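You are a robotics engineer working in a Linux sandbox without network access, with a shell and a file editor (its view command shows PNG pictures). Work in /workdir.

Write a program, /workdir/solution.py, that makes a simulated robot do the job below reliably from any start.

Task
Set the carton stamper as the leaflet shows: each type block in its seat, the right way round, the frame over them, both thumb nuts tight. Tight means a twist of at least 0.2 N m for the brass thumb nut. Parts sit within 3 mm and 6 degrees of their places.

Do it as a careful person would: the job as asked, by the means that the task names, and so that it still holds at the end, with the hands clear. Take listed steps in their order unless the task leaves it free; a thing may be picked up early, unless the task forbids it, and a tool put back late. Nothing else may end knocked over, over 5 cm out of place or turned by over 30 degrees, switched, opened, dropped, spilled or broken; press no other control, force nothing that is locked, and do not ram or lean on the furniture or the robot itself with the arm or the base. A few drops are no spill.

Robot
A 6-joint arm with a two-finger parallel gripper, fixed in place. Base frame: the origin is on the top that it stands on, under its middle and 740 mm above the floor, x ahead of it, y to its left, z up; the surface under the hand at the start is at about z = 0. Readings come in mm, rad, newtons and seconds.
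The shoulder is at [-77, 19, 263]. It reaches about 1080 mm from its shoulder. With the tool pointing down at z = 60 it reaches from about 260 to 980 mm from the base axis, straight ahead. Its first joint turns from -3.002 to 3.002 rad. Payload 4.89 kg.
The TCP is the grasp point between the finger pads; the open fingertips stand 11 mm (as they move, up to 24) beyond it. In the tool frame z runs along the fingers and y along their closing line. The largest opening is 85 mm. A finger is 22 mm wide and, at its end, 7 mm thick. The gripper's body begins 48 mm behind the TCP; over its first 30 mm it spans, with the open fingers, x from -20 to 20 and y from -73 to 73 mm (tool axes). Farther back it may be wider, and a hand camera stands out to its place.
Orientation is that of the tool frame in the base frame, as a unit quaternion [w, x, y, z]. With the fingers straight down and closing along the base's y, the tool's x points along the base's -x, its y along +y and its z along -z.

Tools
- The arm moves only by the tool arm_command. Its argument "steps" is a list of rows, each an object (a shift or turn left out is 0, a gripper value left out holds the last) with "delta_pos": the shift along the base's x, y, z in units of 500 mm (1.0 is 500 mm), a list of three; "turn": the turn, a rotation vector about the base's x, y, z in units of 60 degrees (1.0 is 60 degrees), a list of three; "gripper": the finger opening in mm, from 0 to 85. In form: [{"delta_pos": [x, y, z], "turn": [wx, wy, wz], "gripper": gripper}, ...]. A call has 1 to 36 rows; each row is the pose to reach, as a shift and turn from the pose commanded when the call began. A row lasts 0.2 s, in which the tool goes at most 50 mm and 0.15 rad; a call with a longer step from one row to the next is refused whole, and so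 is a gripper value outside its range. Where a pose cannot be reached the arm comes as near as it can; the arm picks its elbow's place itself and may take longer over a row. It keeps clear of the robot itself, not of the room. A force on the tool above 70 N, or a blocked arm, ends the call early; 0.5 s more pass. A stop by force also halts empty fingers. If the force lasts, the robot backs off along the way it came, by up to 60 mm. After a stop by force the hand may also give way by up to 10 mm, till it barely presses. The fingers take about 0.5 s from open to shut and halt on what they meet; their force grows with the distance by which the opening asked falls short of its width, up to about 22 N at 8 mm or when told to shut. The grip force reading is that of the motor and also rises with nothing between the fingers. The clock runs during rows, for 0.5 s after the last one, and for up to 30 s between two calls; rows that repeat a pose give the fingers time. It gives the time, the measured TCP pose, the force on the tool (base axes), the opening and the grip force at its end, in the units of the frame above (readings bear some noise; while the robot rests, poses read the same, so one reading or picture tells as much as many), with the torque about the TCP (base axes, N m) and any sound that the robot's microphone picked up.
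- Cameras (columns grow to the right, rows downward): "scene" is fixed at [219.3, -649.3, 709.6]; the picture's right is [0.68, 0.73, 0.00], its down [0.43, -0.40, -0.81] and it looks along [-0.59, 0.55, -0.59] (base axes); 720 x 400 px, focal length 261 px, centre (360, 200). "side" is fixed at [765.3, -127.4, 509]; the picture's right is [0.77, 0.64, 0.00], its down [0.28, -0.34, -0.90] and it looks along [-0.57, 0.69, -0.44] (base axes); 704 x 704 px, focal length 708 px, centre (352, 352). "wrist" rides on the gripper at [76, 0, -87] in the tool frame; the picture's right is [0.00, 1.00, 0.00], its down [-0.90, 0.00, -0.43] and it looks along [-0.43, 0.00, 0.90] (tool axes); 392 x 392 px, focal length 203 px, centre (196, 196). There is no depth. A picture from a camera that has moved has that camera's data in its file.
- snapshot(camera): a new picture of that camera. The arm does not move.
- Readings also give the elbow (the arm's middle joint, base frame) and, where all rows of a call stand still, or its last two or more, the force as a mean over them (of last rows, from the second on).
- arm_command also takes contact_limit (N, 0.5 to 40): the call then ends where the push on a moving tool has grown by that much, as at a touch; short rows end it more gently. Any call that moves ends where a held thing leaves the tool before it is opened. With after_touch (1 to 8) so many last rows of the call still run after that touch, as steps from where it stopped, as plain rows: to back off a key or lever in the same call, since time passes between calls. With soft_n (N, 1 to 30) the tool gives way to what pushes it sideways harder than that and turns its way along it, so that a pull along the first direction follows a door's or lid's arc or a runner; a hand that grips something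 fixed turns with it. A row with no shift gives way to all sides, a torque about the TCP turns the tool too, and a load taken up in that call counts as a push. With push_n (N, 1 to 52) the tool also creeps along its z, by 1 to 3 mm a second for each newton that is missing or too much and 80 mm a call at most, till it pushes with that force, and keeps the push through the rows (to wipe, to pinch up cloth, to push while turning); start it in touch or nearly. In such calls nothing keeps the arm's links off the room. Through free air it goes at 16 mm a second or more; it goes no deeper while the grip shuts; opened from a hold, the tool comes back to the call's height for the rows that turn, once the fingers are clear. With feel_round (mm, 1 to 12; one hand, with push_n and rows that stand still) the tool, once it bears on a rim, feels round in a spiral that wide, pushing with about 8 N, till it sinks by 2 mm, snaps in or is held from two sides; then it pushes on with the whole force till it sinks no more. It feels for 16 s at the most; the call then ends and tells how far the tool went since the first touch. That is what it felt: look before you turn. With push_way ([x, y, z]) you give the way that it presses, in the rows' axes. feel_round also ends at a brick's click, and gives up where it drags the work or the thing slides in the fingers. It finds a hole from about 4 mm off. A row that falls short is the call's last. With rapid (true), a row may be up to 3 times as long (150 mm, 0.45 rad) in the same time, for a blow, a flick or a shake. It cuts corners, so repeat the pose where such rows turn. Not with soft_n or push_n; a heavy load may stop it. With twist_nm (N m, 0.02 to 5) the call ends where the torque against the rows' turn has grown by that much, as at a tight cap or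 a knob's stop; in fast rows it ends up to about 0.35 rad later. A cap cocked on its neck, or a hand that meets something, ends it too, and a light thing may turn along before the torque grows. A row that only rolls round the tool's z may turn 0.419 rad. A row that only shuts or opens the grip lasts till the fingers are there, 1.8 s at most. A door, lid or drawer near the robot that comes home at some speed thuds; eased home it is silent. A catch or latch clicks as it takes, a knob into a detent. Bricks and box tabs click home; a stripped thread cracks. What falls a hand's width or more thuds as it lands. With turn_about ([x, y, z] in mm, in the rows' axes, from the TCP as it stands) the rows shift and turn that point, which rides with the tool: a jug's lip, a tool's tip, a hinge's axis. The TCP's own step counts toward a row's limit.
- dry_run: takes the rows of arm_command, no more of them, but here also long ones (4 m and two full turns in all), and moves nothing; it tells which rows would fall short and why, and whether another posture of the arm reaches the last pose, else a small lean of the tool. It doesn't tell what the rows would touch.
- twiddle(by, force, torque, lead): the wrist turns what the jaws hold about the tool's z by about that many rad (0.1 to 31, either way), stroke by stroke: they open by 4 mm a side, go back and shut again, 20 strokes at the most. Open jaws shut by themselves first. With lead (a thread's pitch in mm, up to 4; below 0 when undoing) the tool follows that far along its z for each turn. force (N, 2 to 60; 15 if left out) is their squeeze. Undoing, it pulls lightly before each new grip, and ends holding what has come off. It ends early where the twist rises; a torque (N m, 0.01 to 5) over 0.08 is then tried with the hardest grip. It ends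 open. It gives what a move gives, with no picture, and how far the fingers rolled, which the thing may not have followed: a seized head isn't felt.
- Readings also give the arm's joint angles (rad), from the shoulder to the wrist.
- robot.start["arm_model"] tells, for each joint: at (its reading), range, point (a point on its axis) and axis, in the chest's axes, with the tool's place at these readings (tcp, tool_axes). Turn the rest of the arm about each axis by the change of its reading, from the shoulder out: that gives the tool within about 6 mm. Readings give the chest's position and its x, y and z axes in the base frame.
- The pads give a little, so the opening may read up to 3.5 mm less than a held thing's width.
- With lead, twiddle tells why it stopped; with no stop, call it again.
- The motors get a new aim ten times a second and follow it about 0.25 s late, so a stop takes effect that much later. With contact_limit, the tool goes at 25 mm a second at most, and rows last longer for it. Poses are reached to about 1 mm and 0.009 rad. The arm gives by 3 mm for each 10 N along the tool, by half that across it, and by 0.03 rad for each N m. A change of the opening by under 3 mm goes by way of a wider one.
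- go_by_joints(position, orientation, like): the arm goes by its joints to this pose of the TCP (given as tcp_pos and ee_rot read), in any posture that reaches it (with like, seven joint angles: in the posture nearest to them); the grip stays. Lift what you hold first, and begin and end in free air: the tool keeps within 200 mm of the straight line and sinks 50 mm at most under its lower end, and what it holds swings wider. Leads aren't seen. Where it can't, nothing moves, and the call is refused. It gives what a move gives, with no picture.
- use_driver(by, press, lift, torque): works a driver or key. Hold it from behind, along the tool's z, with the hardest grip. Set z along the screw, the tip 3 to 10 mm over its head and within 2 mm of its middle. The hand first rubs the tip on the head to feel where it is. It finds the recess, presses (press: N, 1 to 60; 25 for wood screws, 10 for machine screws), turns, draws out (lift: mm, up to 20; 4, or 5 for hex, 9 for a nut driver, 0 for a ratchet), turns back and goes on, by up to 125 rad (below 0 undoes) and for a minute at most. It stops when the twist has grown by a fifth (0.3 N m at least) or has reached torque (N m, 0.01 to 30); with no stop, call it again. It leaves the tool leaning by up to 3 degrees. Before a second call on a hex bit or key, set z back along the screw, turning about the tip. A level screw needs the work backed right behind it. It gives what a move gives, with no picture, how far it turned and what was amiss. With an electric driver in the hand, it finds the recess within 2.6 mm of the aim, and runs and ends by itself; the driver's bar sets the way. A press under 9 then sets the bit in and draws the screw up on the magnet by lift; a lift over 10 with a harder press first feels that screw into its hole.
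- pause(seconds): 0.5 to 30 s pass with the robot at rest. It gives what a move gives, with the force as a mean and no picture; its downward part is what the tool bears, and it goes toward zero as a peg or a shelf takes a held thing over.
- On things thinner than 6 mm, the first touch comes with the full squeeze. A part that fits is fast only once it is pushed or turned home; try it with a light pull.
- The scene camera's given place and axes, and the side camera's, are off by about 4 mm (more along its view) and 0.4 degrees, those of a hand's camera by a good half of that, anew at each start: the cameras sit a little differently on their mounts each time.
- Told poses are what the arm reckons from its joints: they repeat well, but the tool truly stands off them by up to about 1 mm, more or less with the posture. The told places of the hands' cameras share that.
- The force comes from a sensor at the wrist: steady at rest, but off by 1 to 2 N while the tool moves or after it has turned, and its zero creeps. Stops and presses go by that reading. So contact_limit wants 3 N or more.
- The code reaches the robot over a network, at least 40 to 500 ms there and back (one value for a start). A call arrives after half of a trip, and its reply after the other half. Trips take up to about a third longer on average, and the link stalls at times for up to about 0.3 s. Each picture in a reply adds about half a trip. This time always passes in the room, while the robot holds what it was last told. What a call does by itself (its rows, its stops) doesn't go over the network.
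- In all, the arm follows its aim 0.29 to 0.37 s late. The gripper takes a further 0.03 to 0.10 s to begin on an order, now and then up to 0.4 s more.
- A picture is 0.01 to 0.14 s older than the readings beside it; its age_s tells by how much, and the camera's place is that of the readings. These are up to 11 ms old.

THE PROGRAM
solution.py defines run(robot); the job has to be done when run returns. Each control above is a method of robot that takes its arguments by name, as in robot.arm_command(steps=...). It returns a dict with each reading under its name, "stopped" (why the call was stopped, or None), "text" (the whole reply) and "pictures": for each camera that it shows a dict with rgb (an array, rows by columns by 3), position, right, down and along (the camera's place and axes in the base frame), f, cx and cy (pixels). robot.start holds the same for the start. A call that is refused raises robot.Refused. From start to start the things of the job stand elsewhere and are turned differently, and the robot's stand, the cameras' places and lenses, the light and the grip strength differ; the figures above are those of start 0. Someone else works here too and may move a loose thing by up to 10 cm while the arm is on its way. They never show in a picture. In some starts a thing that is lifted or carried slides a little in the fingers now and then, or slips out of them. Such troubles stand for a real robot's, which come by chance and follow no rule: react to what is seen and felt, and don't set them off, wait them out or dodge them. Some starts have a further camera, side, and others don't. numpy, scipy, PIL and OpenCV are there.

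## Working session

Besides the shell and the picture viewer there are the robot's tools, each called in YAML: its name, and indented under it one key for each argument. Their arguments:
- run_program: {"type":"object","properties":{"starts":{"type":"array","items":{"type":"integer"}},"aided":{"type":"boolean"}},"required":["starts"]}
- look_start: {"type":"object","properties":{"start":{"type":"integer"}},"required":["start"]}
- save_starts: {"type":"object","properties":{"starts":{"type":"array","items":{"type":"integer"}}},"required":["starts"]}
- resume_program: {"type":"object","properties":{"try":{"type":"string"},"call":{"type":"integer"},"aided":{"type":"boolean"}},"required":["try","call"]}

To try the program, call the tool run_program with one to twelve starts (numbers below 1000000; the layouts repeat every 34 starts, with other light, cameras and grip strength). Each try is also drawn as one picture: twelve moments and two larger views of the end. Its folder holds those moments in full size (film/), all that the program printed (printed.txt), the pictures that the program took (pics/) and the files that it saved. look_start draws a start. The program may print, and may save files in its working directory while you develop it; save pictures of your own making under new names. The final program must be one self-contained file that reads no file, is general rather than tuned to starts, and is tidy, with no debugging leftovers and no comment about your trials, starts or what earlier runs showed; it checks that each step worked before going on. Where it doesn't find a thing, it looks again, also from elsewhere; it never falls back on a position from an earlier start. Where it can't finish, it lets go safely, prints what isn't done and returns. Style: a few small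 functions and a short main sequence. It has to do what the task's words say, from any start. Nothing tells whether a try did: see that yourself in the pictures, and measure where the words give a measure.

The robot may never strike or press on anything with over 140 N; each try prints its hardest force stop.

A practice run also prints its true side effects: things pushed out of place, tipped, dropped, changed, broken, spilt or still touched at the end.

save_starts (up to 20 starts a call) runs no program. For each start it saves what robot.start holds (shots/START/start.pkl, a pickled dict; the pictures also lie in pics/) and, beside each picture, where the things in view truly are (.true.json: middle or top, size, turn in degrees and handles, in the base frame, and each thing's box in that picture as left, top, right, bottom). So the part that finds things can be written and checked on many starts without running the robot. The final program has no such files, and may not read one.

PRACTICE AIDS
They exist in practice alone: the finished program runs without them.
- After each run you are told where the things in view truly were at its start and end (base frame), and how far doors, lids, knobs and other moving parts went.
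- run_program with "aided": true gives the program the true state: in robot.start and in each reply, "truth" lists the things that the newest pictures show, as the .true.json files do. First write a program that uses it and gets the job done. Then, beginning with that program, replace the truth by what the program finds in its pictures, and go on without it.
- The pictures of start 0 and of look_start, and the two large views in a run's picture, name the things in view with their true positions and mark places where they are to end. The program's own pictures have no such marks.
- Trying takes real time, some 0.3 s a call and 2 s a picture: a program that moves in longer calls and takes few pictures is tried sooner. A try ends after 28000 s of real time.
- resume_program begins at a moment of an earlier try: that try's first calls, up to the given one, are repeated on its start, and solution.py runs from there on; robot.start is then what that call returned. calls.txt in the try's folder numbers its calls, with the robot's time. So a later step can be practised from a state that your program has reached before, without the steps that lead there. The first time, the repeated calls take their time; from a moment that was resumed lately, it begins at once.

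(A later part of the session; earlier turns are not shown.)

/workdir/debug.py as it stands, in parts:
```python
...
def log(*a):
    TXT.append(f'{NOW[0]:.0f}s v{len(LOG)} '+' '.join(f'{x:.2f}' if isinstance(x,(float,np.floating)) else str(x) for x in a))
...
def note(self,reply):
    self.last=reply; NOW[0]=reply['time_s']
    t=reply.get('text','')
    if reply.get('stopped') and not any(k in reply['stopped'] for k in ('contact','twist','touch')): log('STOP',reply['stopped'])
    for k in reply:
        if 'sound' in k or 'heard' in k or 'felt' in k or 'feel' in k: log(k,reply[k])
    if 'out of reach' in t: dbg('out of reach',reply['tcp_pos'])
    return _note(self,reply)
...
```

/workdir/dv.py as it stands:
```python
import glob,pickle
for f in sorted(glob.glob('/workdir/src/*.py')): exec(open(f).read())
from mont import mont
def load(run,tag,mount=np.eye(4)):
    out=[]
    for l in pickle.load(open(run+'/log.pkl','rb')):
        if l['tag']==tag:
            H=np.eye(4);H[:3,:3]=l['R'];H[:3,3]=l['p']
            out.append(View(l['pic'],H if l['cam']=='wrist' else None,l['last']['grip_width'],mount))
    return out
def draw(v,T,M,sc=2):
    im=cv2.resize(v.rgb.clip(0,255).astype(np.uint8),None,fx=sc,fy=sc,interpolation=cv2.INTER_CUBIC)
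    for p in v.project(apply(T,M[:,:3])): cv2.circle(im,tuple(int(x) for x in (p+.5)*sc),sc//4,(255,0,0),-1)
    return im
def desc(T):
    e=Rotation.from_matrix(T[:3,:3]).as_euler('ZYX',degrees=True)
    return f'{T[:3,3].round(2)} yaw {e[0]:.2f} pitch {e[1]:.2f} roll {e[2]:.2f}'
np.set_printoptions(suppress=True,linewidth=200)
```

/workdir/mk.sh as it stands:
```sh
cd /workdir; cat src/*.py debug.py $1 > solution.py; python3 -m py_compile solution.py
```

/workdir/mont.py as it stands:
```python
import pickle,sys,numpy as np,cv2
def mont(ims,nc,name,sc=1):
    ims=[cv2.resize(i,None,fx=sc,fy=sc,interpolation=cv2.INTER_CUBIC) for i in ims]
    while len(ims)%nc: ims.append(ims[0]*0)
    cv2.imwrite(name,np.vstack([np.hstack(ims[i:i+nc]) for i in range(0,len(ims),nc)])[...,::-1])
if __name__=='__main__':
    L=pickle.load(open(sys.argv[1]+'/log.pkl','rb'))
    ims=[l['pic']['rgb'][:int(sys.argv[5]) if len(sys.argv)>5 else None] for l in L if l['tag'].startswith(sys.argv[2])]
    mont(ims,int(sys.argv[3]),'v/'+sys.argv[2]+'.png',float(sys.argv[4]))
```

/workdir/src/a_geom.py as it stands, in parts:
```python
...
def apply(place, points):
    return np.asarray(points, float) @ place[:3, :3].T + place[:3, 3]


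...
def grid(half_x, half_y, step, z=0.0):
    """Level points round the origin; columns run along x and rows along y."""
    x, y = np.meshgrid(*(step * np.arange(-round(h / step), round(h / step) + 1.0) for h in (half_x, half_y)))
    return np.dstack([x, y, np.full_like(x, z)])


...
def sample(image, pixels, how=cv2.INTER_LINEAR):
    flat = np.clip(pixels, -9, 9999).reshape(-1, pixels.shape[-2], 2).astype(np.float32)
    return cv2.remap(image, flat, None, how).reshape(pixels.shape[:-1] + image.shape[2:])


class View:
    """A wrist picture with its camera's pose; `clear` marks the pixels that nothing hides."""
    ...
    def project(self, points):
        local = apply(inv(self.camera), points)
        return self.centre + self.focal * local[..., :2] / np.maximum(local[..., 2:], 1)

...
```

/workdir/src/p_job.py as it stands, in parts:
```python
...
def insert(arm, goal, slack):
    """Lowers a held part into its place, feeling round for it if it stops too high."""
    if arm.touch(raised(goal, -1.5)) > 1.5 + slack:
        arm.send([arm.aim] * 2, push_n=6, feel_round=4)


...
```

```bash
cd /workdir; grep -v stroke runs/014_start1/log.txt; grep stroke runs/014_start1/log.txt | awk 'NR%8==1 || $5=="False" || $4>46'; cat runs/014_start1/printed.txt; du -sh runs/014_start1
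```

```text
113s v22 STOP stopped in row 10: the force on the tool changed by as much as was asked; the commanded pose now lies on the row's line, as far along as the tool got
119s v22 STOP stopped in row 2: it sank and bears again, or is held from two sides; the commanded pose is now the measured one
119s v22 seated at L [ 1.8 -1.   0.1] y-0.5 p0.2 r0.6 slide [-0.5 -0.2 -0.4] y0.0 p2.4 r0.0
127s v24 check L [ 0.6 -0.5  0.8] y-0.3 p0.0 r0.0
166s v31 STOP stopped in row 10: the force on the tool changed by as much as was asked; the commanded pose now lies on the row's line, as far along as the tool got
171s v31 STOP stopped in row 2: it sank and bears again, or is held from two sides; the commanded pose is now the measured one
171s v31 seated at O [ 1.1 -1.1  0.4] y0.8 p0.1 r0.7 slide [-0.4  0.1  0.5] y-0.1 p1.1 r0.2
180s v33 check O [ 0.6 -0.2  0.2] y-0.2 p0.0 r0.0
208s v38 STOP stopped in row 10: the force on the tool changed by as much as was asked; the commanded pose now lies on the row's line, as far along as the tool got
208s v38 seated at T [0.2 0.  1.1] y0.3 p0.0 r0.1 slide [-0.9 -0.3  0.6] y0.5 p4.0 r-0.1
217s v40 check T [0.1 0.5 0.9] y0.2 p0.0 r0.0
246s v45 STOP stopped in row 10: the force on the tool changed by as much as was asked; the commanded pose now lies on the row's line, as far along as the tool got
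250s v45 STOP stopped in row 2: it sank and bears again, or is held from two sides; the commanded pose is now the measured one
250s v45 seated at arrows [-2.  -0.7 -0.2] y0.4 p-0.4 r0.3 slide [ 0.2 -0.3  0.9] y0.3 p-0.9 r-0.0
258s v47 check arrows [-1.8 -0.2 -0.3] y0.3 p0.0 r0.0
283s v50 STOP stopped in row 14: the force on the tool changed by as much as was asked; the commanded pose now lies on the row's line, as far along as the tool got
286s v50 !! parked 4
310s v55 STOP stopped in row 10: the force on the tool changed by as much as was asked; the commanded pose now lies on the row's line, as far along as the tool got
315s v55 STOP stopped in row 2: it sank and bears again, or is held from two sides; the commanded pose is now the measured one
315s v55 seated at 4 [ 1.2 -1.2  1.7] y0.1 p0.3 r0.3 slide [-0.4 -0.1  0.1] y0.5 p0.6 r0.3
324s v57 check 4 [ 0.8 -0.3  0.4] y-0.0 p0.0 r0.0
374s v68 STOP stopped in row 10: the force on the tool changed by as much as was asked; the commanded pose now lies on the row's line, as far along as the tool got
379s v68 STOP stopped in row 2: it sank and bears again, or is held from two sides; the commanded pose is now the measured one
379s v68 seated at 2 [0.7 0.1 0.4] y0.7 p0.7 r-0.3 slide [-0.5  0.4  0.1] y1.2 p-0.6 r-0.1
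387s v70 check 2 [ 0.3  0.3 -0.7] y0.8 p0.0 r0.0
417s v75 STOP stopped in row 10: the force on the tool changed by as much as was asked; the commanded pose now lies on the row's line, as far along as the tool got
423s v75 STOP stopped in row 2: it sank and bears again, or is held from two sides; the commanded pose is now the measured one
423s v75 seated at 7 [ 1.8 -1.3 -0.1] y-0.4 p0.8 r1.2 slide [-0.3  0.2 -0.1] y0.7 p7.8 r0.5
431s v77 check 7 [ 0.5 -0.6 -0.7] y0.5 p0.0 r0.0
460s v82 STOP stopped in row 10: the force on the tool changed by as much as was asked; the commanded pose now lies on the row's line, as far along as the tool got
460s v82 seated at 3 [-0.4 -0.1  0.5] y-0.3 p-0.0 r-0.3 slide [-0.6  0.   0.4] y1.4 p2.6 r0.3
468s v84 check 3 [-1.   0.2  0.4] y-0.0 p0.0 r0.0
496s v89 STOP stopped in row 10: the force on the tool changed by as much as was asked; the commanded pose now lies on the row's line, as far along as the tool got
496s v89 seated at 5 [-0.5 -0.1  1.1] y0.2 p0.0 r0.0 slide [-1.   0.2  0.5] y0.8 p1.4 r0.1
504s v91 check 5 [-0.3  0.5  0.1] y0.1 p0.0 r0.0
514s v93 frame [160.3 213.2  22.5] y90.3 p-0.2 r-0.2 grasp [212.2 218.2  46.6] y-89.7 p-11.0 r180.0
529s v94 STOP stopped in row 10: the force on the tool changed by as much as was asked; the commanded pose now lies on the row's line, as far along as the tool got
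530s v94 frame touch 2.91
545s v95 frame in hand [ 0.  -0.3 -1.6] y0.1 p-8.2 r-0.8 0.93
547s v96 frame in hand [-0.1  0.2  0.3] y-0.1 p0.1 r-0.0 0.94
550s v96 STOP stopped in row 6: the force on the tool changed by as much as was asked; the commanded pose now lies on the row's line, as far along as the tool got
550s v96 frame left 4.51
561s v98 frame check [ 0.9 -0.5 -0.6] y0.4 p0.4 r-0.2
569s v101 nut [389.9 206.9  13.2] y0.1 p-1.5 r0.3 grasp [390.  206.9  29.2] y-152.1 p0.0 r-180.0
582s v103 nut in hand [-0.5  0.3  0. ] y0.0 p0.0 r-0.0 0.95 25.20
584s v103 STOP stopped in row 6: the force on the tool changed by as much as was asked; the commanded pose now lies on the row's line, as far along as the tool got
588s v103 STOP stopped in row 2: it sank and bears again, or is held from two sides; the commanded pose is now the measured one
588s v103 nut on stud [ 0.78 -0.26 -0.3 ]
860s v103 STOP stopped in row 3: the torque grew by the amount asked; the commanded pose is now the measured one
864s v103 STOP stopped in row 3: the torque grew by the amount asked; the commanded pose is now the measured one
875s v106 !! nut True [89.4 -0.8 38.1] y14.3 p-1.9 r0.2
892s v112 nut [400.6 310.8  13.5] y-0.6 p-1.8 r0.8 grasp [400.7 310.9  29.5] y-142.2 p0.0 r-180.0
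905s v114 nut in hand [-0.1  0.7 -0. ] y0.0 p0.0 r-0.0 0.93 25.50
907s v114 STOP stopped in row 6: the force on the tool changed by as much as was asked; the commanded pose now lies on the row's line, as far along as the tool got
907s v114 nut on stud [ 0.29 -0.22  0.6 ]
1188s v114 STOP stopped in row 5: the torque grew by the amount asked; the commanded pose is now the measured one
1194s v114 STOP stopped in row 6: the torque grew by the amount asked; the commanded pose is now the measured one
1207s v117 !! nut True [-89.9  -1.   38.3] y14.4 p1.0 r0.6
593s v103 stroke 0 True -0.05 26.00 [-0.5, -0.3, 0.2]
637s v103 stroke 8 True -0.02 23.90 [-0.1, -0.7, 0.0]
680s v103 stroke 16 True -0.02 23.90 [-4.3, -0.5, 0.5]
723s v103 stroke 24 True -0.01 23.90 [-0.3, -4.0, 0.5]
766s v103 stroke 32 True -0.05 23.90 [-0.3, -4.1, 1.3]
810s v103 stroke 40 True -0.03 23.90 [-0.4, -0.5, 0.3]
850s v103 stroke 47 True -0.02 23.90 [0.3, -4.0, 0.4]
855s v103 stroke 48 True 0.16 23.90 [0.0, -4.4, 0.6]
860s v103 stroke 49 False 0.09 24.40 [-0.4, -0.5, 0.1]
864s v103 stroke 50 False -0.27 23.90 [0.3, 0.1, -0.3]
940s v114 stroke 5 True -0.02 25.50 [-0.4, -4.2, 0.6]
984s v114 stroke 13 True -0.04 23.90 [-0.3, -0.6, -0.1]
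1030s v114 stroke 21 True -0.04 23.90 [0.5, -4.5, 0.8]
1074s v114 stroke 29 True -0.04 23.90 [-2.9, -3.7, 1.5]
1120s v114 stroke 37 True -0.03 23.90 [-2.7, -4.0, 0.9]
1166s v114 stroke 45 True -0.05 23.90 [0.3, -3.0, 0.6]
1177s v114 stroke 47 True -0.03 23.90 [0.0, -7.2, 1.7]
1183s v114 stroke 48 True 0.03 23.90 [-0.1, -7.2, 1.5]
1188s v114 stroke 49 False 0.07 24.40 [-0.8, -0.3, -0.2]
1194s v114 stroke 50 False -0.35 23.90 [-0.3, -0.7, 0.4]
81M	runs/014_start1
```

View /workdir/runs/014_start1/film.png

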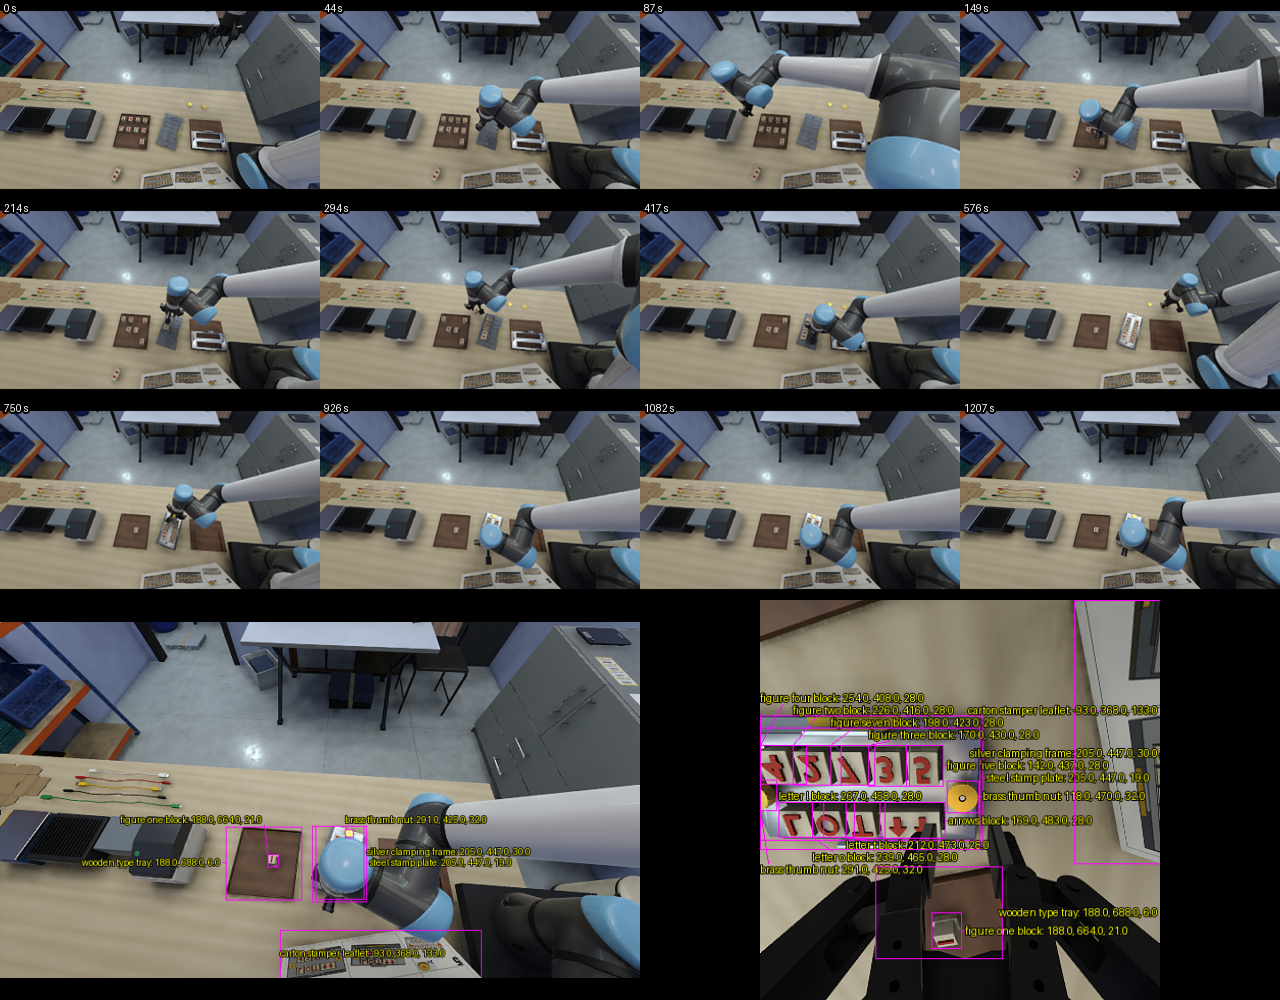

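```bash
cd /workdir && python3 - <<'E'
import pickle
s=pickle.load(open('shots/0/start.pkl','rb'))
print(s['arm_model'])
print({(tuple(pickle.load(open(f'shots/{i}/start.pkl','rb'))['chest position'])) for i in range(34)})
print([[round(x) for x in pickle.load(open(f'shots/{i}/start.pkl','rb'))['arm_model']['joints'][0]['point']] for i in range(0,34,5)] if 'joints' in s['arm_model'] else '')
E
sed -i "s/('contact','twist','touch')/('as was asked','amount asked','it sank')/" debug.py
sed -i 's/    if arm.touch(raised(goal, -1.5)) > 1.5 + slack:/&\n        log("feel from", desc(inv(goal) @ arm.hand), arm.last["contact_force"])/' src/p_job.py; sh mk.sh
```

```text
{'at': [1.43693, -0.0466, 0.0, 1.86436, 1.81846, 1.5708, 1.43676], 'range': [[-2.96706, 2.96706], [-1.65806, 1.95477], [0.0, 0.0], [0.03491, 2.86234], [-1.15192, 4.76475], [-2.96706, 2.96706], [-3.05433, 3.05433]], 'point': [[60.0, 0.0, 0.0], [-76.8, 18.4, 0.0], [-76.8, 18.4, 0.0], [50.4, -18.7, 424.6], [101.1, 358.0, 328.8], [-24.7, 375.0, 328.8], [-11.4, 474.1, 228.9]], 'axis': [[0.0, 0.0, 1.0], [-0.9911, 0.1335, 0.0], [0.0, 0.0, 0.0], [-0.9911, 0.1335, 0.0], [0.9911, -0.1335, 0.0], [-0.1335, -0.9911, -0.0008], [0.0, 0.0009, -1.0]], 'slides': [False, False, False, False, False, False, False], 'tcp': [-11.4, 474.3, 86.8], 'tool_axes': [[-1.0, -0.0001, 0.0], [-0.0001, 1.0, 0.0009], [0.0, 0.0009, -1.0]]}
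{(-1.4, 0.2, 263.2), (0.1, -0.0, 263.2), (-0.1, 0.0, 263.2), (0.0, -0.1, 263.0), (-0.1, 0.3, 263.2), (0.0, -0.1, 263.1), (-0.1, 0.2, 263.0), (-0.1, -0.1, 263.0), (-0.1, -0.1, 263.1), (0.1, 0.2, 263.0), (0.1, -0.1, 263.0), (0.1, 0.1, 263.2), (0.0, -0.1, 262.9), (-0.1, 0.1, 263.2), (0.2, 0.2, 263.1), (0.0, 0.0, 263.1), (-1.4, 0.3, 263.3), (0.1, 0.0, 263.0), (0.0, -0.1, 263.2), (-0.2, 0.0, 263.1), (0.1, 0.0, 263.1), (-0.0, 0.1, 263.0), (-0.1, 0.1, 262.8), (0.1, 0.1, 263.0), (0.1, -0.0, 262.9), (0.0, 0.1, 262.9), (-0.1, 0.1, 263.0), (-0.1, 0.1, 263.1)}
```

run_program:
  starts: [0,6,14,22,24,33]
  aided: true

```text
start 0: the program ran to its end; ended at 1748 s after 1156 calls; force stops 0; side effects: none; picture: runs/015_start0/film.png
truly, at the start (base frame, mm): steel stamp plate middle [235.0, 474.0, 19.0], turned 162.0 degrees; arrows block middle [124.0, 736.0, 21.0], turned 90.0 degrees; letter t block middle [256.0, 664.0, 21.0], turned 90.0 degrees; letter o block middle [198.0, 614.0, 21.0], turned 3.0 degrees; letter l block middle [190.0, 760.0, 21.0], turned 90.0 degrees; figure five block middle [445.0, 610.0, 16.0], turned 66.0 degrees; figure three block middle [190.0, 712.0, 21.0], turned 90.0 degrees; figure seven block middle [422.0, 713.0, 16.0], turned -7.0 degrees; figure two block middle [124.0, 616.0, 21.0], turned 90.0 degrees; figure four block middle [256.0, 712.0, 21.0], turned 90.0 degrees; silver clamping frame middle [164.0, 211.0, 27.0], turned 89.0 degrees; brass thumb nut middle [306.0, 205.0, 8.0], turned -60.0 degrees; brass thumb nut middle [351.0, 342.0, 7.0], turned 53.0 degrees; carton stamper leaflet middle [-59.0, 476.0, 133.0], turned 91.0 degrees; figure one block middle [190.0, 664.0, 21.0], turned 90.0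 degrees
truly, at the end (base frame, mm): steel stamp plate middle [233.0, 473.0, 19.0], turned 162.0 degrees; arrows block middle [266.0, 435.0, 28.0], turned 162.0 degrees; letter t block middle [226.0, 448.0, 28.0], turned 162.0 degrees; letter o block middle [198.0, 456.0, 28.0], turned -18.0 degrees; letter l block middle [171.0, 466.0, 28.0], turned 162.0 degrees; figure five block middle [296.0, 479.0, 28.0], turned 162.0 degrees; figure three block middle [269.0, 488.0, 28.0], turned 162.0 degrees; figure seven block middle [241.0, 497.0, 28.0], turned 162.0 degrees; figure two block middle [214.0, 506.0, 28.0], turned 162.0 degrees; figure four block middle [186.0, 515.0, 28.0], turned 162.0 degrees; silver clamping frame middle [234.0, 472.0, 30.0], turned -18.0 degrees; brass thumb nut middle [318.0, 446.0, 32.0], turned -113.0 degrees; brass thumb nut middle [148.0, 500.0, 32.0], turned -35.0 degrees; figure one block middle [190.0, 664.0, 21.0], turned 90.0 degrees; wooden parts board middle [201.0, 210.0, 9.0], turned 89.0 degrees; wooden type tray middle [190.0, 688.0, 6.0], turned 90.0 degrees

start 6: the program ran to its end; ended at 850 s after 639 calls; force stops 0; side effects: none; picture: runs/015_start6/film.png
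truly, at the start (base frame, mm): steel stamp plate middle [371.0, 432.0, 19.0], turned -158.0 degrees; arrows block middle [116.0, 750.0, 21.0], turned 90.0 degrees; letter t block middle [248.0, 678.0, 21.0], turned 90.0 degrees; letter o block middle [181.0, 630.0, 21.0], turned 90.0 degrees; letter l block middle [182.0, 774.0, 21.0], turned 90.0 degrees; figure five block middle [400.0, 582.0, 16.0], turned -83.0 degrees; figure three block middle [182.0, 726.0, 21.0], turned 90.0 degrees; figure seven block middle [248.0, 774.0, 21.0], turned 90.0 degrees; figure two block middle [61.0, 465.0, 16.0], turned -124.0 degrees; figure four block middle [248.0, 726.0, 21.0], turned 90.0 degrees; silver clamping frame middle [162.0, 210.0, 27.0], turned 90.0 degrees; brass thumb nut middle [302.0, 159.0, 10.0], turned -10.0 degrees; brass thumb nut middle [292.0, 298.0, 15.0], turned 140.0 degrees; wooden parts board middle [200.0, 210.0, 9.0], turned 90.0 degrees
truly, at the end (base frame, mm): steel stamp plate middle [371.0, 432.0, 19.0], turned -158.0 degrees; arrows block middle [422.0, 425.0, 28.0], turned -158.0 degrees; letter t block middle [380.0, 407.0, 30.0], turned -158.0 degrees; letter o block middle [354.0, 397.0, 28.0], turned -158.0 degrees; letter l block middle [327.0, 386.0, 28.0], turned -158.0 degrees; figure five block middle [400.0, 582.0, 16.0], turned -83.0 degrees; figure three block middle [182.0, 726.0, 21.0], turned 90.0 degrees; figure seven block middle [365.0, 457.0, 31.0], turned -158.0 degrees; figure two block middle [335.0, 445.0, 28.0], turned -158.0 degrees; figure four block middle [308.0, 435.0, 28.0], turned -158.0 degrees; silver clamping frame middle [162.0, 210.0, 27.0], turned 90.0 degrees; brass thumb nut middle [302.0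, 159.0, 10.0], turned -10.0 degrees; brass thumb nut middle [292.0, 298.0, 15.0], turned 140.0 degrees; figure one block middle [182.0, 678.0, 21.0], turned 90.0 degrees; wooden parts board middle [200.0, 210.0, 9.0], turned 90.0 degrees; wooden type tray middle [182.0, 702.0, 6.0], turned 90.0 degrees
Stopped, as type block 7 would not go into its seat. Not done: type block 7, type block 3, type block 5, the frame, the first thumb nut, the second thumb nut.

start 14: the program ran to its end; ended at 217 s after 163 calls; force stops 0; side effects: none; picture: runs/015_start14/film.png
truly, at the start (base frame, mm): steel stamp plate middle [192.0, 451.0, 19.0], turned 1.0 degrees; arrows block middle [3.0, 740.0, 16.0], turned 72.0 degrees; letter t block middle [262.0, 672.0, 21.0], turned 90.0 degrees; letter o block middle [195.0, 625.0, 21.0], turned 90.0 degrees; letter l block middle [190.0, 775.0, 21.0], turned 75.0 degrees; figure five block middle [261.0, 624.0, 21.0], turned 90.0 degrees; figure three block middle [142.0, 709.0, 21.0], turned -58.0 degrees; figure seven block middle [262.0, 768.0, 21.0], turned 90.0 degrees; figure two block middle [103.0, 556.0, 16.0], turned 21.0 degrees; figure four block middle [262.0, 720.0, 21.0], turned 90.0 degrees; silver clamping frame middle [162.0, 210.0, 27.0], turned 90.0 degrees; brass thumb nut middle [338.0, 223.0, 7.0], turned 105.0 degrees; brass thumb nut middle [304.0, 339.0, 7.0], turned 160.0 degrees; figure one block middle [196.0, 673.0, 21.0], turned 90.0 degrees; wooden type tray middle [196.0, 697.0, 6.0], turned 90.0 degrees; carton stamper leaflet middle [-72.0, 471.0, 133.0], turned 91.0 degrees
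truly, at the end (base frame, mm): steel stamp plate middle [192.0, 451.0, 19.0], turned 1.0 degrees; arrows block middle [3.0, 740.0, 16.0], turned 72.0 degrees; letter t block middle [191.0, 477.0, 28.0], turned 2.0 degrees; letter o block middle [221.0, 477.0, 28.0], turned 2.0 degrees; letter l block middle [250.0, 478.0, 28.0], turned 2.0 degrees; figure five block middle [261.0, 624.0, 21.0], turned 90.0 degrees; figure three block middle [142.0, 709.0, 21.0], turned -58.0 degrees; figure seven block middle [262.0, 768.0, 21.0], turned 90.0 degrees; figure two block middle [103.0, 556.0, 16.0], turned 21.0 degrees; figure four block middle [262.0, 720.0, 21.0], turned 90.0 degrees; silver clamping frame middle [162.0, 210.0, 27.0], turned 90.0 degrees; brass thumb nut middle [338.0, 223.0, 7.0], turned 105.0 degrees; brass thumb nut middle [304.0, 339.0, 7.0], turned 160.0 degrees; figure one block middle [196.0, 673.0, 21.0], turned 90.0 degrees; wooden type tray middle [196.0, 697.0, 6.0], turned 90.0 degrees; carton stamper leaflet middle [-72.0, 471.0, 133.0], turned 91.0 degrees
Stopped, as type block arrows is out of reach. Not done: type block arrows, type block 4, type block 2, type block 7, type block 3, type block 5, the frame, the first thumb nut, the second thumb nut.

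start 22: the program ran to its end; ended at 1323 s after 902 calls; force stops 0; side effects: none; picture: runs/015_start22/film.png
truly, at the start (base frame, mm): steel stamp plate middle [172.0, 446.0, 19.0], turned 37.0 degrees; arrows block middle [124.0, 736.0, 21.0], turned 90.0 degrees; letter t block middle [256.0, 664.0, 21.0], turned 90.0 degrees; letter o block middle [190.0, 616.0, 21.0], turned 90.0 degrees; letter l block middle [190.0, 760.0, 21.0], turned 90.0 degrees; figure five block middle [340.0, 582.0, 16.0], turned -18.0 degrees; figure three block middle [190.0, 712.0, 21.0], turned 90.0 degrees; figure seven block middle [323.0, 777.0, 16.0], turned -36.0 degrees; figure two block middle [131.0, 623.0, 21.0], turned -104.0 degrees; figure four block middle [256.0, 712.0, 21.0], turned 90.0 degrees; silver clamping frame middle [162.0, 210.0, 27.0], turned 90.0 degrees; brass thumb nut middle [306.0, 137.0, 8.0], turned -4.0 degrees; brass thumb nut middle [304.0, 285.0, 8.0], turned -14.0 degrees; figure one block middle [190.0, 664.0, 21.0], turned 90.0 degrees; wooden type tray middle [190.0, 688.0, 6.0], turned 90.0 degrees; carton stamper leaflet middle [-93.0, 490.0, 133.0], turned 81.0 degrees
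truly, at the end (base frame, mm): steel stamp plate middle [172.0, 445.0, 19.0], turned 37.0 degrees; arrows block middle [122.0, 440.0, 28.0], turned 37.0 degrees; letter t block middle [156.0, 465.0, 28.0], turned 37.0 degrees; letter o block middle [179.0, 483.0, 28.0], turned -144.0 degrees; letter l block middle [202.0, 500.0, 28.0], turned 37.0 degrees; figure five block middle [142.0, 390.0, 28.0], turned 37.0 degrees; figure three block middle [164.0, 407.0, 28.0], turned 36.0 degrees; figure seven block middle [187.0, 424.0, 28.0], turned 37.0 degrees; figure two block middle [210.0, 442.0, 28.0], turned 36.0 degrees; figure four block middle [234.0, 459.0, 28.0], turned 37.0 degrees; silver clamping frame middle [171.0, 446.0, 30.0], turned -143.0 degrees; brass thumb nut middle [101.0, 392.0, 32.0], turned -15.0 degrees; brass thumb nut middle [243.0, 498.0, 32.0], turned -24.0 degrees; carton stamper leaflet middle [-93.0, 490.0, 133.0], turned 81.0 degrees; wooden parts board middle [200.0, 210.0, 9.0], turned 90.0 degrees; figure one block middle [190.0, 664.0, 21.0], turned 90.0 degrees

start 24: the program ran to its end; ended at 1851 s after 1190 calls; force stops 0; side effects: none; picture: runs/015_start24/film.png
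truly, at the start (base frame, mm): steel stamp plate middle [246.0, 456.0, 19.0], turned -36.0 degrees; arrows block middle [122.0, 736.0, 21.0], turned 90.0 degrees; letter t block middle [268.0, 665.0, 21.0], turned -143.0 degrees; letter o block middle [188.0, 616.0, 21.0], turned 90.0 degrees; letter l block middle [188.0, 760.0, 21.0], turned 90.0 degrees; figure five block middle [376.0, 613.0, 16.0], turned 97.0 degrees; figure three block middle [188.0, 712.0, 21.0], turned 90.0 degrees; figure seven block middle [447.0, 706.0, 16.0], turned 168.0 degrees; figure two block middle [122.0, 616.0, 21.0], turned 90.0 degrees; figure four block middle [254.0, 712.0, 21.0], turned 90.0 degrees; silver clamping frame middle [159.0, 207.0, 27.0], turned 84.0 degrees; brass thumb nut middle [274.0, 98.0, 15.0], turned -94.0 degrees; brass thumb nut middle [266.0, 265.0, 15.0], turned -96.0 degrees
truly, at the end (base frame, mm): steel stamp plate middle [244.0, 456.0, 19.0], turned -36.0 degrees; arrows block middle [224.0, 502.0, 28.0], turned -36.0 degrees; letter t block middle [259.0, 477.0, 28.0], turned -36.0 degrees; letter o block middle [283.0, 459.0, 28.0], turned 144.0 degrees; letter l block middle [306.0, 442.0, 28.0], turned -36.0 degrees; figure five block middle [182.0, 469.0, 28.0], turned -36.0 degrees; figure three block middle [206.0, 452.0, 28.0], turned -36.0 degrees; figure seven block middle [229.0, 435.0, 28.0], turned -36.0 degrees; figure two block middle [252.0, 418.0, 28.0], turned -36.0 degrees; figure four block middle [276.0, 401.0, 28.0], turned -36.0 degrees; silver clamping frame middle [243.0, 457.0, 30.0], turned -36.0 degrees; brass thumb nut middle [172.0, 508.0, 32.0], turned 49.0 degrees; brass thumb nut middle [316.0, 404.0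, 32.0], turned 152.0 degrees; figure one block middle [188.0, 665.0, 21.0], turned 90.0 degrees; wooden type tray middle [188.0, 689.0, 6.0], turned 90.0 degrees; carton stamper leaflet middle [-80.0, 375.0, 133.0], turned 84.0 degrees

start 33: the program ran to its end; ended at 1439 s after 812 calls; force stops 1, the hardest at 70 N; side effects: none; picture: runs/015_start33/film.png
truly, at the start (base frame, mm): steel stamp plate middle [140.0, 494.0, 19.0], turned 135.0 degrees; arrows block middle [157.0, 756.0, 16.0], turned 53.0 degrees; letter t block middle [297.0, 571.0, 21.0], turned 45.0 degrees; letter o block middle [216.0, 584.0, 21.0], turned 45.0 degrees; letter l block middle [318.0, 686.0, 21.0], turned 45.0 degrees; figure five block middle [263.0, 537.0, 21.0], turned 45.0 degrees; figure three block middle [255.0, 678.0, 21.0], turned 79.0 degrees; figure seven block middle [365.0, 639.0, 21.0], turned 45.0 degrees; figure two block middle [192.0, 652.0, 21.0], turned 125.0 degrees; figure four block middle [331.0, 605.0, 21.0], turned 45.0 degrees; silver clamping frame middle [-123.0, 287.0, 27.0], turned 70.0 degrees; brass thumb nut middle [22.0, 257.0, 7.0], turned 41.0 degrees; brass thumb nut middle [89.0, 362.0, 7.0], turned 120.0 degrees; carton stamper leaflet middle [-126.0, 604.0, 133.0], turned 45.0 degrees; wooden parts board middle [-88.0, 273.0, 9.0], turned 70.0 degrees; figure one block middle [250.0, 618.0, 21.0], turned 45.0 degrees
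truly, at the end (base frame, mm): steel stamp plate middle [139.0, 492.0, 19.0], turned 135.0 degrees; arrows block middle [151.0, 443.0, 28.0], turned 135.0 degrees; letter t block middle [121.0, 474.0, 28.0], turned 135.0 degrees; letter o block middle [101.0, 494.0, 28.0], turned -45.0 degrees; letter l block middle [80.0, 515.0, 28.0], turned 135.0 degrees; figure five block middle [198.0, 469.0, 28.0], turned 135.0 degrees; figure three block middle [178.0, 490.0, 28.0], turned 135.0 degrees; figure seven block middle [158.0, 510.0, 28.0], turned 135.0 degrees; figure two block middle [137.0, 531.0, 28.0], turned 135.0 degrees; figure four block middle [117.0, 551.0, 28.0], turned 135.0 degrees; silver clamping frame middle [139.0, 492.0, 30.0], turned 135.0 degrees; brass thumb nut middle [76.0, 555.0, 32.0], turned 35.0 degrees; brass thumb nut middle [202.0, 429.0, 32.0], turned 157.0 degrees; figure one block middle [250.0, 618.0, 21.0], turned 45.0 degrees; wooden type tray middle [267.0, 635.0, 6.0], turned 45.0 degrees; wooden parts board middle [-88.0, 274.0, 9.0], turned 69.0 degrees
```

```bash
cd /workdir; for s in 0 22 24 33; do echo == $s; grep -E '!!|STOP|frame' runs/015_start$s/log.txt | cut -c1-130; echo feel $(grep -c 'feel from' runs/015_start$s/log.txt) strokes $(grep -c 'stroke' runs/015_start$s/log.txt); done; echo; head -40 runs/015_start6/log.txt | cut -c1-130
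```

```text
== 0
449s v79 !! slide 3 [-1.7  0.2 -0.2] y2.3 p-3.3 r0.0 0.92
484s v84 STOP stopped in row 12: the held thing left the tool; the commanded pose is now the measured one
487s v86 !! dropped 5
523s v94 STOP stopped in row 10: the held thing left the tool; the commanded pose is now the measured one
526s v96 !! dropped 5
608s v110 frame [164.7 210.7  22.3] y-90.9 p-0.1 r0.1 grasp [216.8 214.5  46.2] y89.1 p11.0 r-180.0
632s v111 frame touch 2.95
661s v112 frame in hand [-0.6 -0.6 -2.1] y0.4 p7.3 r1.0 0.81
664s v113 frame in hand [-0.3 -0.2  2.6] y0.2 p0.3 r2.1 0.55
667s v113 frame left 3.17
678s v115 frame check [ 0.4  0.3 -0.7] y-179.8 p0.9 r0.0
1202s v123 !! nut False [91.   2.2 38.3] y-162.0 p0.6 r0.7
1247s v133 !! parked nut
1748s v138 !! nut False [-87.3   1.3  38.2] y-162.1 p-2.0 r-0.4
feel 7 strokes 180
== 22
244s v44 STOP stopped in row 1: the held thing left the tool; the commanded pose is now the measured one
261s v49 !! dropped arrows
376s v67 !! parked 2
545s v97 frame [162.1 210.   22.9] y-90.0 p-0.2 r-0.1 grasp [214.1 214.6  46.7] y90.0 p11.0 r180.0
562s v98 frame touch 2.95
579s v99 frame in hand [-0.5 -0.6 -3.5] y-0.4 p8.4 r0.2 0.82
582s v100 frame in hand [-0.5  0.3  1. ] y0.3 p-0.2 r0.5 0.79
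585s v100 frame left 11.92
594s v102 frame check [ 0.5  0.6 -0.9] y0.2 p0.4 r0.0
635s v109 !! parked nut
951s v114 !! nut True [90.  -0.1 38.4] y-36.4 p-1.8 r0.3
999s v124 !! parked nut
1323s v129 !! nut True [-89.1  -0.9  38.5] y-36.4 p-0.9 r0.2
feel 1 strokes 102
== 24
238s v42 !! slide T [1.2 0.2 0.9] y0.1 p3.4 r0.4 0.88
321s v56 !! slide 4 [-2.5  0.3 -0.6] y1.9 p2.2 r-0.2 0.91
370s v63 !! slide 2 [-2.1  0.7 -1.4] y0.1 p1.1 r-0.2 0.89
459s v77 !! slide 3 [-2.2 -0.1 -0.5] y1.8 p-1.5 r0.2 0.89
508s v84 !! slide 5 [-5.8  0.2 -0.6] y3.2 p1.8 r0.4 0.88
540s v88 frame [158.7 207.2  22.9] y83.6 p-0.1 r0.2 grasp [210.9 206.   46.6] y-96.4 p-11.0 r-180.0
559s v89 frame touch 2.51
575s v90 frame in hand [ 3.7 -1.  -5.2] y0.5 p0.6 r-1.1 0.34
577s v91 frame in hand [-3.9  1.1 -0.9] y0.2 p-9.4 r-2.6 0.97
582s v91 frame left 1.32
595s v93 frame check [-0.4  0.2 -0.1] y-179.9 p-1.1 r-0.2
1171s v101 !! nut False [89.  -1.3 38.2] y36.0 p0.1 r-0.3
1219s v111 !! parked nut
1232s v112 STOP stopped in row 15: the held thing left the tool; the commanded pose is now the measured one
1232s v113 !! dropped nut
1298s v127 !! nut not taken
1316s v130 !! nut not taken
1335s v133 !! nut not taken
1652s v138 STOP stopped in row 3: the held thing left the tool; the commanded pose is now the measured one
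1851s v141 !! nut False [-90.4  -1.3  38.8] y35.6 p0.6 r1.6
feel 7 strokes 180
== 33
239s v38 !! slide T [-2.  -0.8 -0.4] y1.8 p-0.5 r0.2 0.86
422s v59 !! slide 2 [-1.7  0.1 -0.6] y-0.4 p-0.5 r-0.1 0.86
600s v84 frame [-123.3  286.2   23. ] y69.9 p0.2 r0.0 grasp [-172.2  304.1   47.3] y-110.1 p0.0 r-180.0
616s v85 frame touch 0.37
628s v86 frame in hand [-0.4 -0.1 -0.9] y-0.1 p-1.2 r-0.8 0.84
630s v87 frame in hand [-0.2 -0.2  0.1] y-0.1 p0.3 r0.4 0.78
634s v87 frame left 7.67
646s v89 frame check [ 0.1  0.7 -0.3] y0.1 p-0.5 r0.3
671s v92 STOP stopped in row 1: the force on the tool passed its limit at 70 N (the readings are from after the stop); the command
694s v96 !! parked nut
1056s v101 !! nut True [89.6  1.1 38.6] y-134.9 p-0.6 r0.8
1438s v112 !! nut True [-88.9   1.5  38.3] y-135.8 p-1.9 r-0.3
feel 6 strokes 100

113s v21 feel from [-0.2  0.2 -3.9] y0.0 p0.2 r-0.0 [-0.2, 0.0, -0.3]
119s v21 seated at L [1.8 0.4 0.1] y-0.3 p0.9 r-0.2 slide [-0.5 -0.1  0.4] y1.6 p-4.0 r0.3
128s v23 check L [ 1.5  0.3 -0.1] y0.2 p0.0 r0.0
184s v33 feel from [-0.6  0.4 -4.6] y0.4 p-0.3 r0.1 [0.0, 0.1, -0.3]
190s v33 seated at O [ 1.9 -0.8  0.8] y-0.0 p0.0 r0.4 slide [-0.2  0.3 -0.1] y8.5 p1.1 r1.0
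198s v35 check O [ 1.3 -0.8  0.8] y-178.3 p0.0 r0.0
230s v40 feel from [-0.1  0.6 -6.1] y0.1 p-0.2 r0.0 [0.0, 0.5, 1.4]
248s v40 seated at T [-1.5 -2.2  6. ] y0.9 p-0.0 r0.1 slide [-0.4  0.3  0.3] y1.0 p-1.3 r0.4
257s v42 check T [9.6 0.3 2.1] y2.1 p0.0 r0.0
257s v42 !! not seated T
290s v45 !! parked T
316s v50 feel from [ 0.3  0.2 -6.9] y-0.2 p0.2 r-0.0 [0.2, 0.8, 0.7]
333s v50 seated at T [-1.7  2.9  6.9] y-0.2 p0.3 r-0.4 slide [-0.3 -0.   0.2] y1.1 p-1.2 r-0.0
342s v52 check T [10.6  0.3  2. ] y-0.5 p0.0 r0.0
342s v52 !! not seated T
367s v57 feel from [ 0.2 -2.5 -8.5] y0.2 p0.5 r0.3 [-0.1, 0.7, 0.0]
370s v57 seated at T [1.  0.5 2.3] y-0.1 p-0.4 r0.4 slide [0.5 0.2 0.9] y-0.7 p0.8 r-0.3
378s v59 check T [1.3 0.3 2.1] y-0.9 p0.0 r0.0
410s v64 feel from [  0.1   0.1 -14.5] y0.1 p0.1 r-0.0 [0.0, -0.3, -1.0]
417s v64 seated at arrows [-1.4 -0.1  0.2] y0.6 p-0.2 r0.1 slide [-0.2  0.1 -0. ] y-0.1 p-0.4 r-0.1
425s v66 check arrows [-1.  -0.1 -0. ] y0.3 p0.0 r0.0
452s v71 !! slide 4 [-1.2 -0.2  1.3] y2.6 p-1.3 r0.1 0.92
456s v71 seated at 4 [ 0.4 -0.1 -0.1] y-0.0 p0.2 r0.2 slide [-1.2 -0.2  1.3] y2.6 p-1.3 r0.1
464s v73 check 4 [ 0.2 -0.2 -0.3] y0.0 p0.0 r0.0
491s v78 seated at 2 [0.2 0.3 0.6] y0.3 p0.0 r-0.2 slide [-0.2 -0.2  0.4] y-1.6 p2.8 r-0.1
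499s v80 check 2 [ 0.4  0.3 -0.2] y0.9 p0.0 r0.0
531s v85 feel from [ 0.9 -0.5 -5.9] y0.1 p-0.1 r0.0 [-0.5, 0.4, 0.7]
548s v85 seated at 7 [-2.   1.7  5.9] y1.5 p0.0 r0.0 slide [-0.2 -0.4  0.7] y2.2 p-0.4 r0.5
558s v87 check 7 [8.7 0.1 2.2] y-2.3 p0.0 r0.0
558s v87 !! not seated 7
581s v92 feel from [ 0.3  0.9 -5.2] y0.1 p-0.2 r-0.1 [-0.7, -0.1, 0.1]
588s v92 seated at 7 [ 4.6 -0.4  3.4] y-1.1 p-0.4 r0.5 slide [-0.3  0.3  0.1] y1.8 p1.8 r-0.1
597s v94 check 7 [ 8.5 -0.1  1. ] y-2.5 p0.0 r0.0
597s v94 !! not seated 7
621s v99 feel from [ 0.5 -0.2 -6.1] y0.2 p0.3 r-0.1 [-0.6, -0.3, 1.5]
631s v99 seated at 7 [7.9 0.9 1.6] y0.4 p0.2 r-0.2 slide [ 0.9  0.  -0.7] y-1.6 p-4.1 r-0.3
640s v101 check 7 [8.2 0.7 1.2] y-1.5 p0.0 r0.0
640s v101 !! not seated 7
663s v106 feel from [ 0.3 -0.  -4.3] y0.1 p0.0 r0.1 [-0.2, 0.0, 1.2]
671s v106 seated at 7 [6.3 1.1 1.6] y0.8 p0.5 r-0.4 slide [ 0.6  0.6 -0.4] y-1.0 p-2.4 r-0.0
```

```bash
cd /workdir && cat >> dv.py <<'E'
def views(run):
    out=[]
    for l in pickle.load(open('/workdir/runs/'+run+'/log.pkl','rb')):
        H=np.eye(4);H[:3,:3]=l['R'];H[:3,3]=l['p']
        v=View(l['pic'],H,l['last']['grip_width'],l['mount']); v.l=l; v.tag=l['tag']; out.append(v)
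    return out
def tr(v,name): return [(t['centre'],t['yaw'],t['tilt']) for t in v.l['truth'] or [] if name in t['name']]
def show(run,idx,nc=4,sc=1,rows=290):
    V=views(run); mont([V[i].rgb[:rows].astype(np.uint8) for i in idx],nc,'/workdir/v/a.png',sc)
E
cat > t13.py <<'E'
exec(open('dv.py').read())
MT=pickle.load(open('mounts.pkl','rb'))
acc=0;n=0
G=grid(100,55,.15,19)
for s,(m,P) in MT.items():
    for v in load(f'runs/013_start{s}','cal',m):
        W=apply(P,G); px=v.project(W); d=norm((W-v.camera[:3,3])[...,:2],axis=-1)
        w=(sample(v.clear,px)*np.exp(-(d/40)**2))[...,None]
        acc=acc+w*sample(v.rgb,px,cv2.INTER_CUBIC); n=n+w
im=acc/n
g=im.mean(2)
pr=g[(abs(abs(G[:,0,1])-26)<10)].mean(0); xs=G[0,:,0]
from scipy.signal import find_peaks
print('bright',xs[find_peaks(pr,prominence=4)[0]].round(1),'dark',xs[find_peaks(-pr,prominence=4)[0]].round(1))
pr=g[:,abs(xs)<8].mean(1); ys=G[:,0,1]
print('bright',ys[find_peaks(pr,prominence=3)[0]].round(1),'dark',ys[find_peaks(-pr,prominence=3)[0]].round(1))
V=views('015_start6')
for i in range(36,59): print(i,V[i].tag,tr(V[i],'letter t')) if i in (39,40,41,49,50,51,56,58) else 0
r=np.hstack([cv2.resize(V[i].rgb[y:y+110,140:251],(333,330),interpolation=cv2.INTER_CUBIC) for i,y in ((39,190),(40,40),(41,150),(58,150))])
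cv2.imwrite('v/a.png',np.vstack([(im[::-1,:1332]*1.7),r]).clip(0,255).astype(np.uint8)[...,::-1])
E
python3 t13.py
```

```text
bright [-72.4 -60.8 -43.5 -25.5 -14.4   1.8  14.6  26.   43.5  60.   72.6] dark [-73.5 -71.1 -44.7 -42.2 -15.8 -13.2  13.2  15.8  42.2  44.7  71.1  73.5]
bright [-49.5 -46.2 -19.   -5.6   1.8   5.2  18.2  46.2] dark [-53.1 -48.3 -44.6  -7.5  -3.4   3.4   7.4  44.4  48.3]
39 set_block [([390.0, 411.0, 73.0], -158.0, 0)]
40 measure_block [([384.0, 409.0, 31.0], -156.0, 21)]
41 measure_block [([384.0, 409.0, 31.0], -156.0, 21)]
49 set_block [([389.0, 412.0, 71.0], -158.0, 0)]
50 measure_block [([384.0, 409.0, 31.0], -158.0, 20)]
51 measure_block [([384.0, 409.0, 31.0], -158.0, 20)]
56 set_block [([386.0, 406.0, 71.0], -159.0, 20)]
58 measure_block [([385.0, 409.0, 31.0], -158.0, 20)]
```

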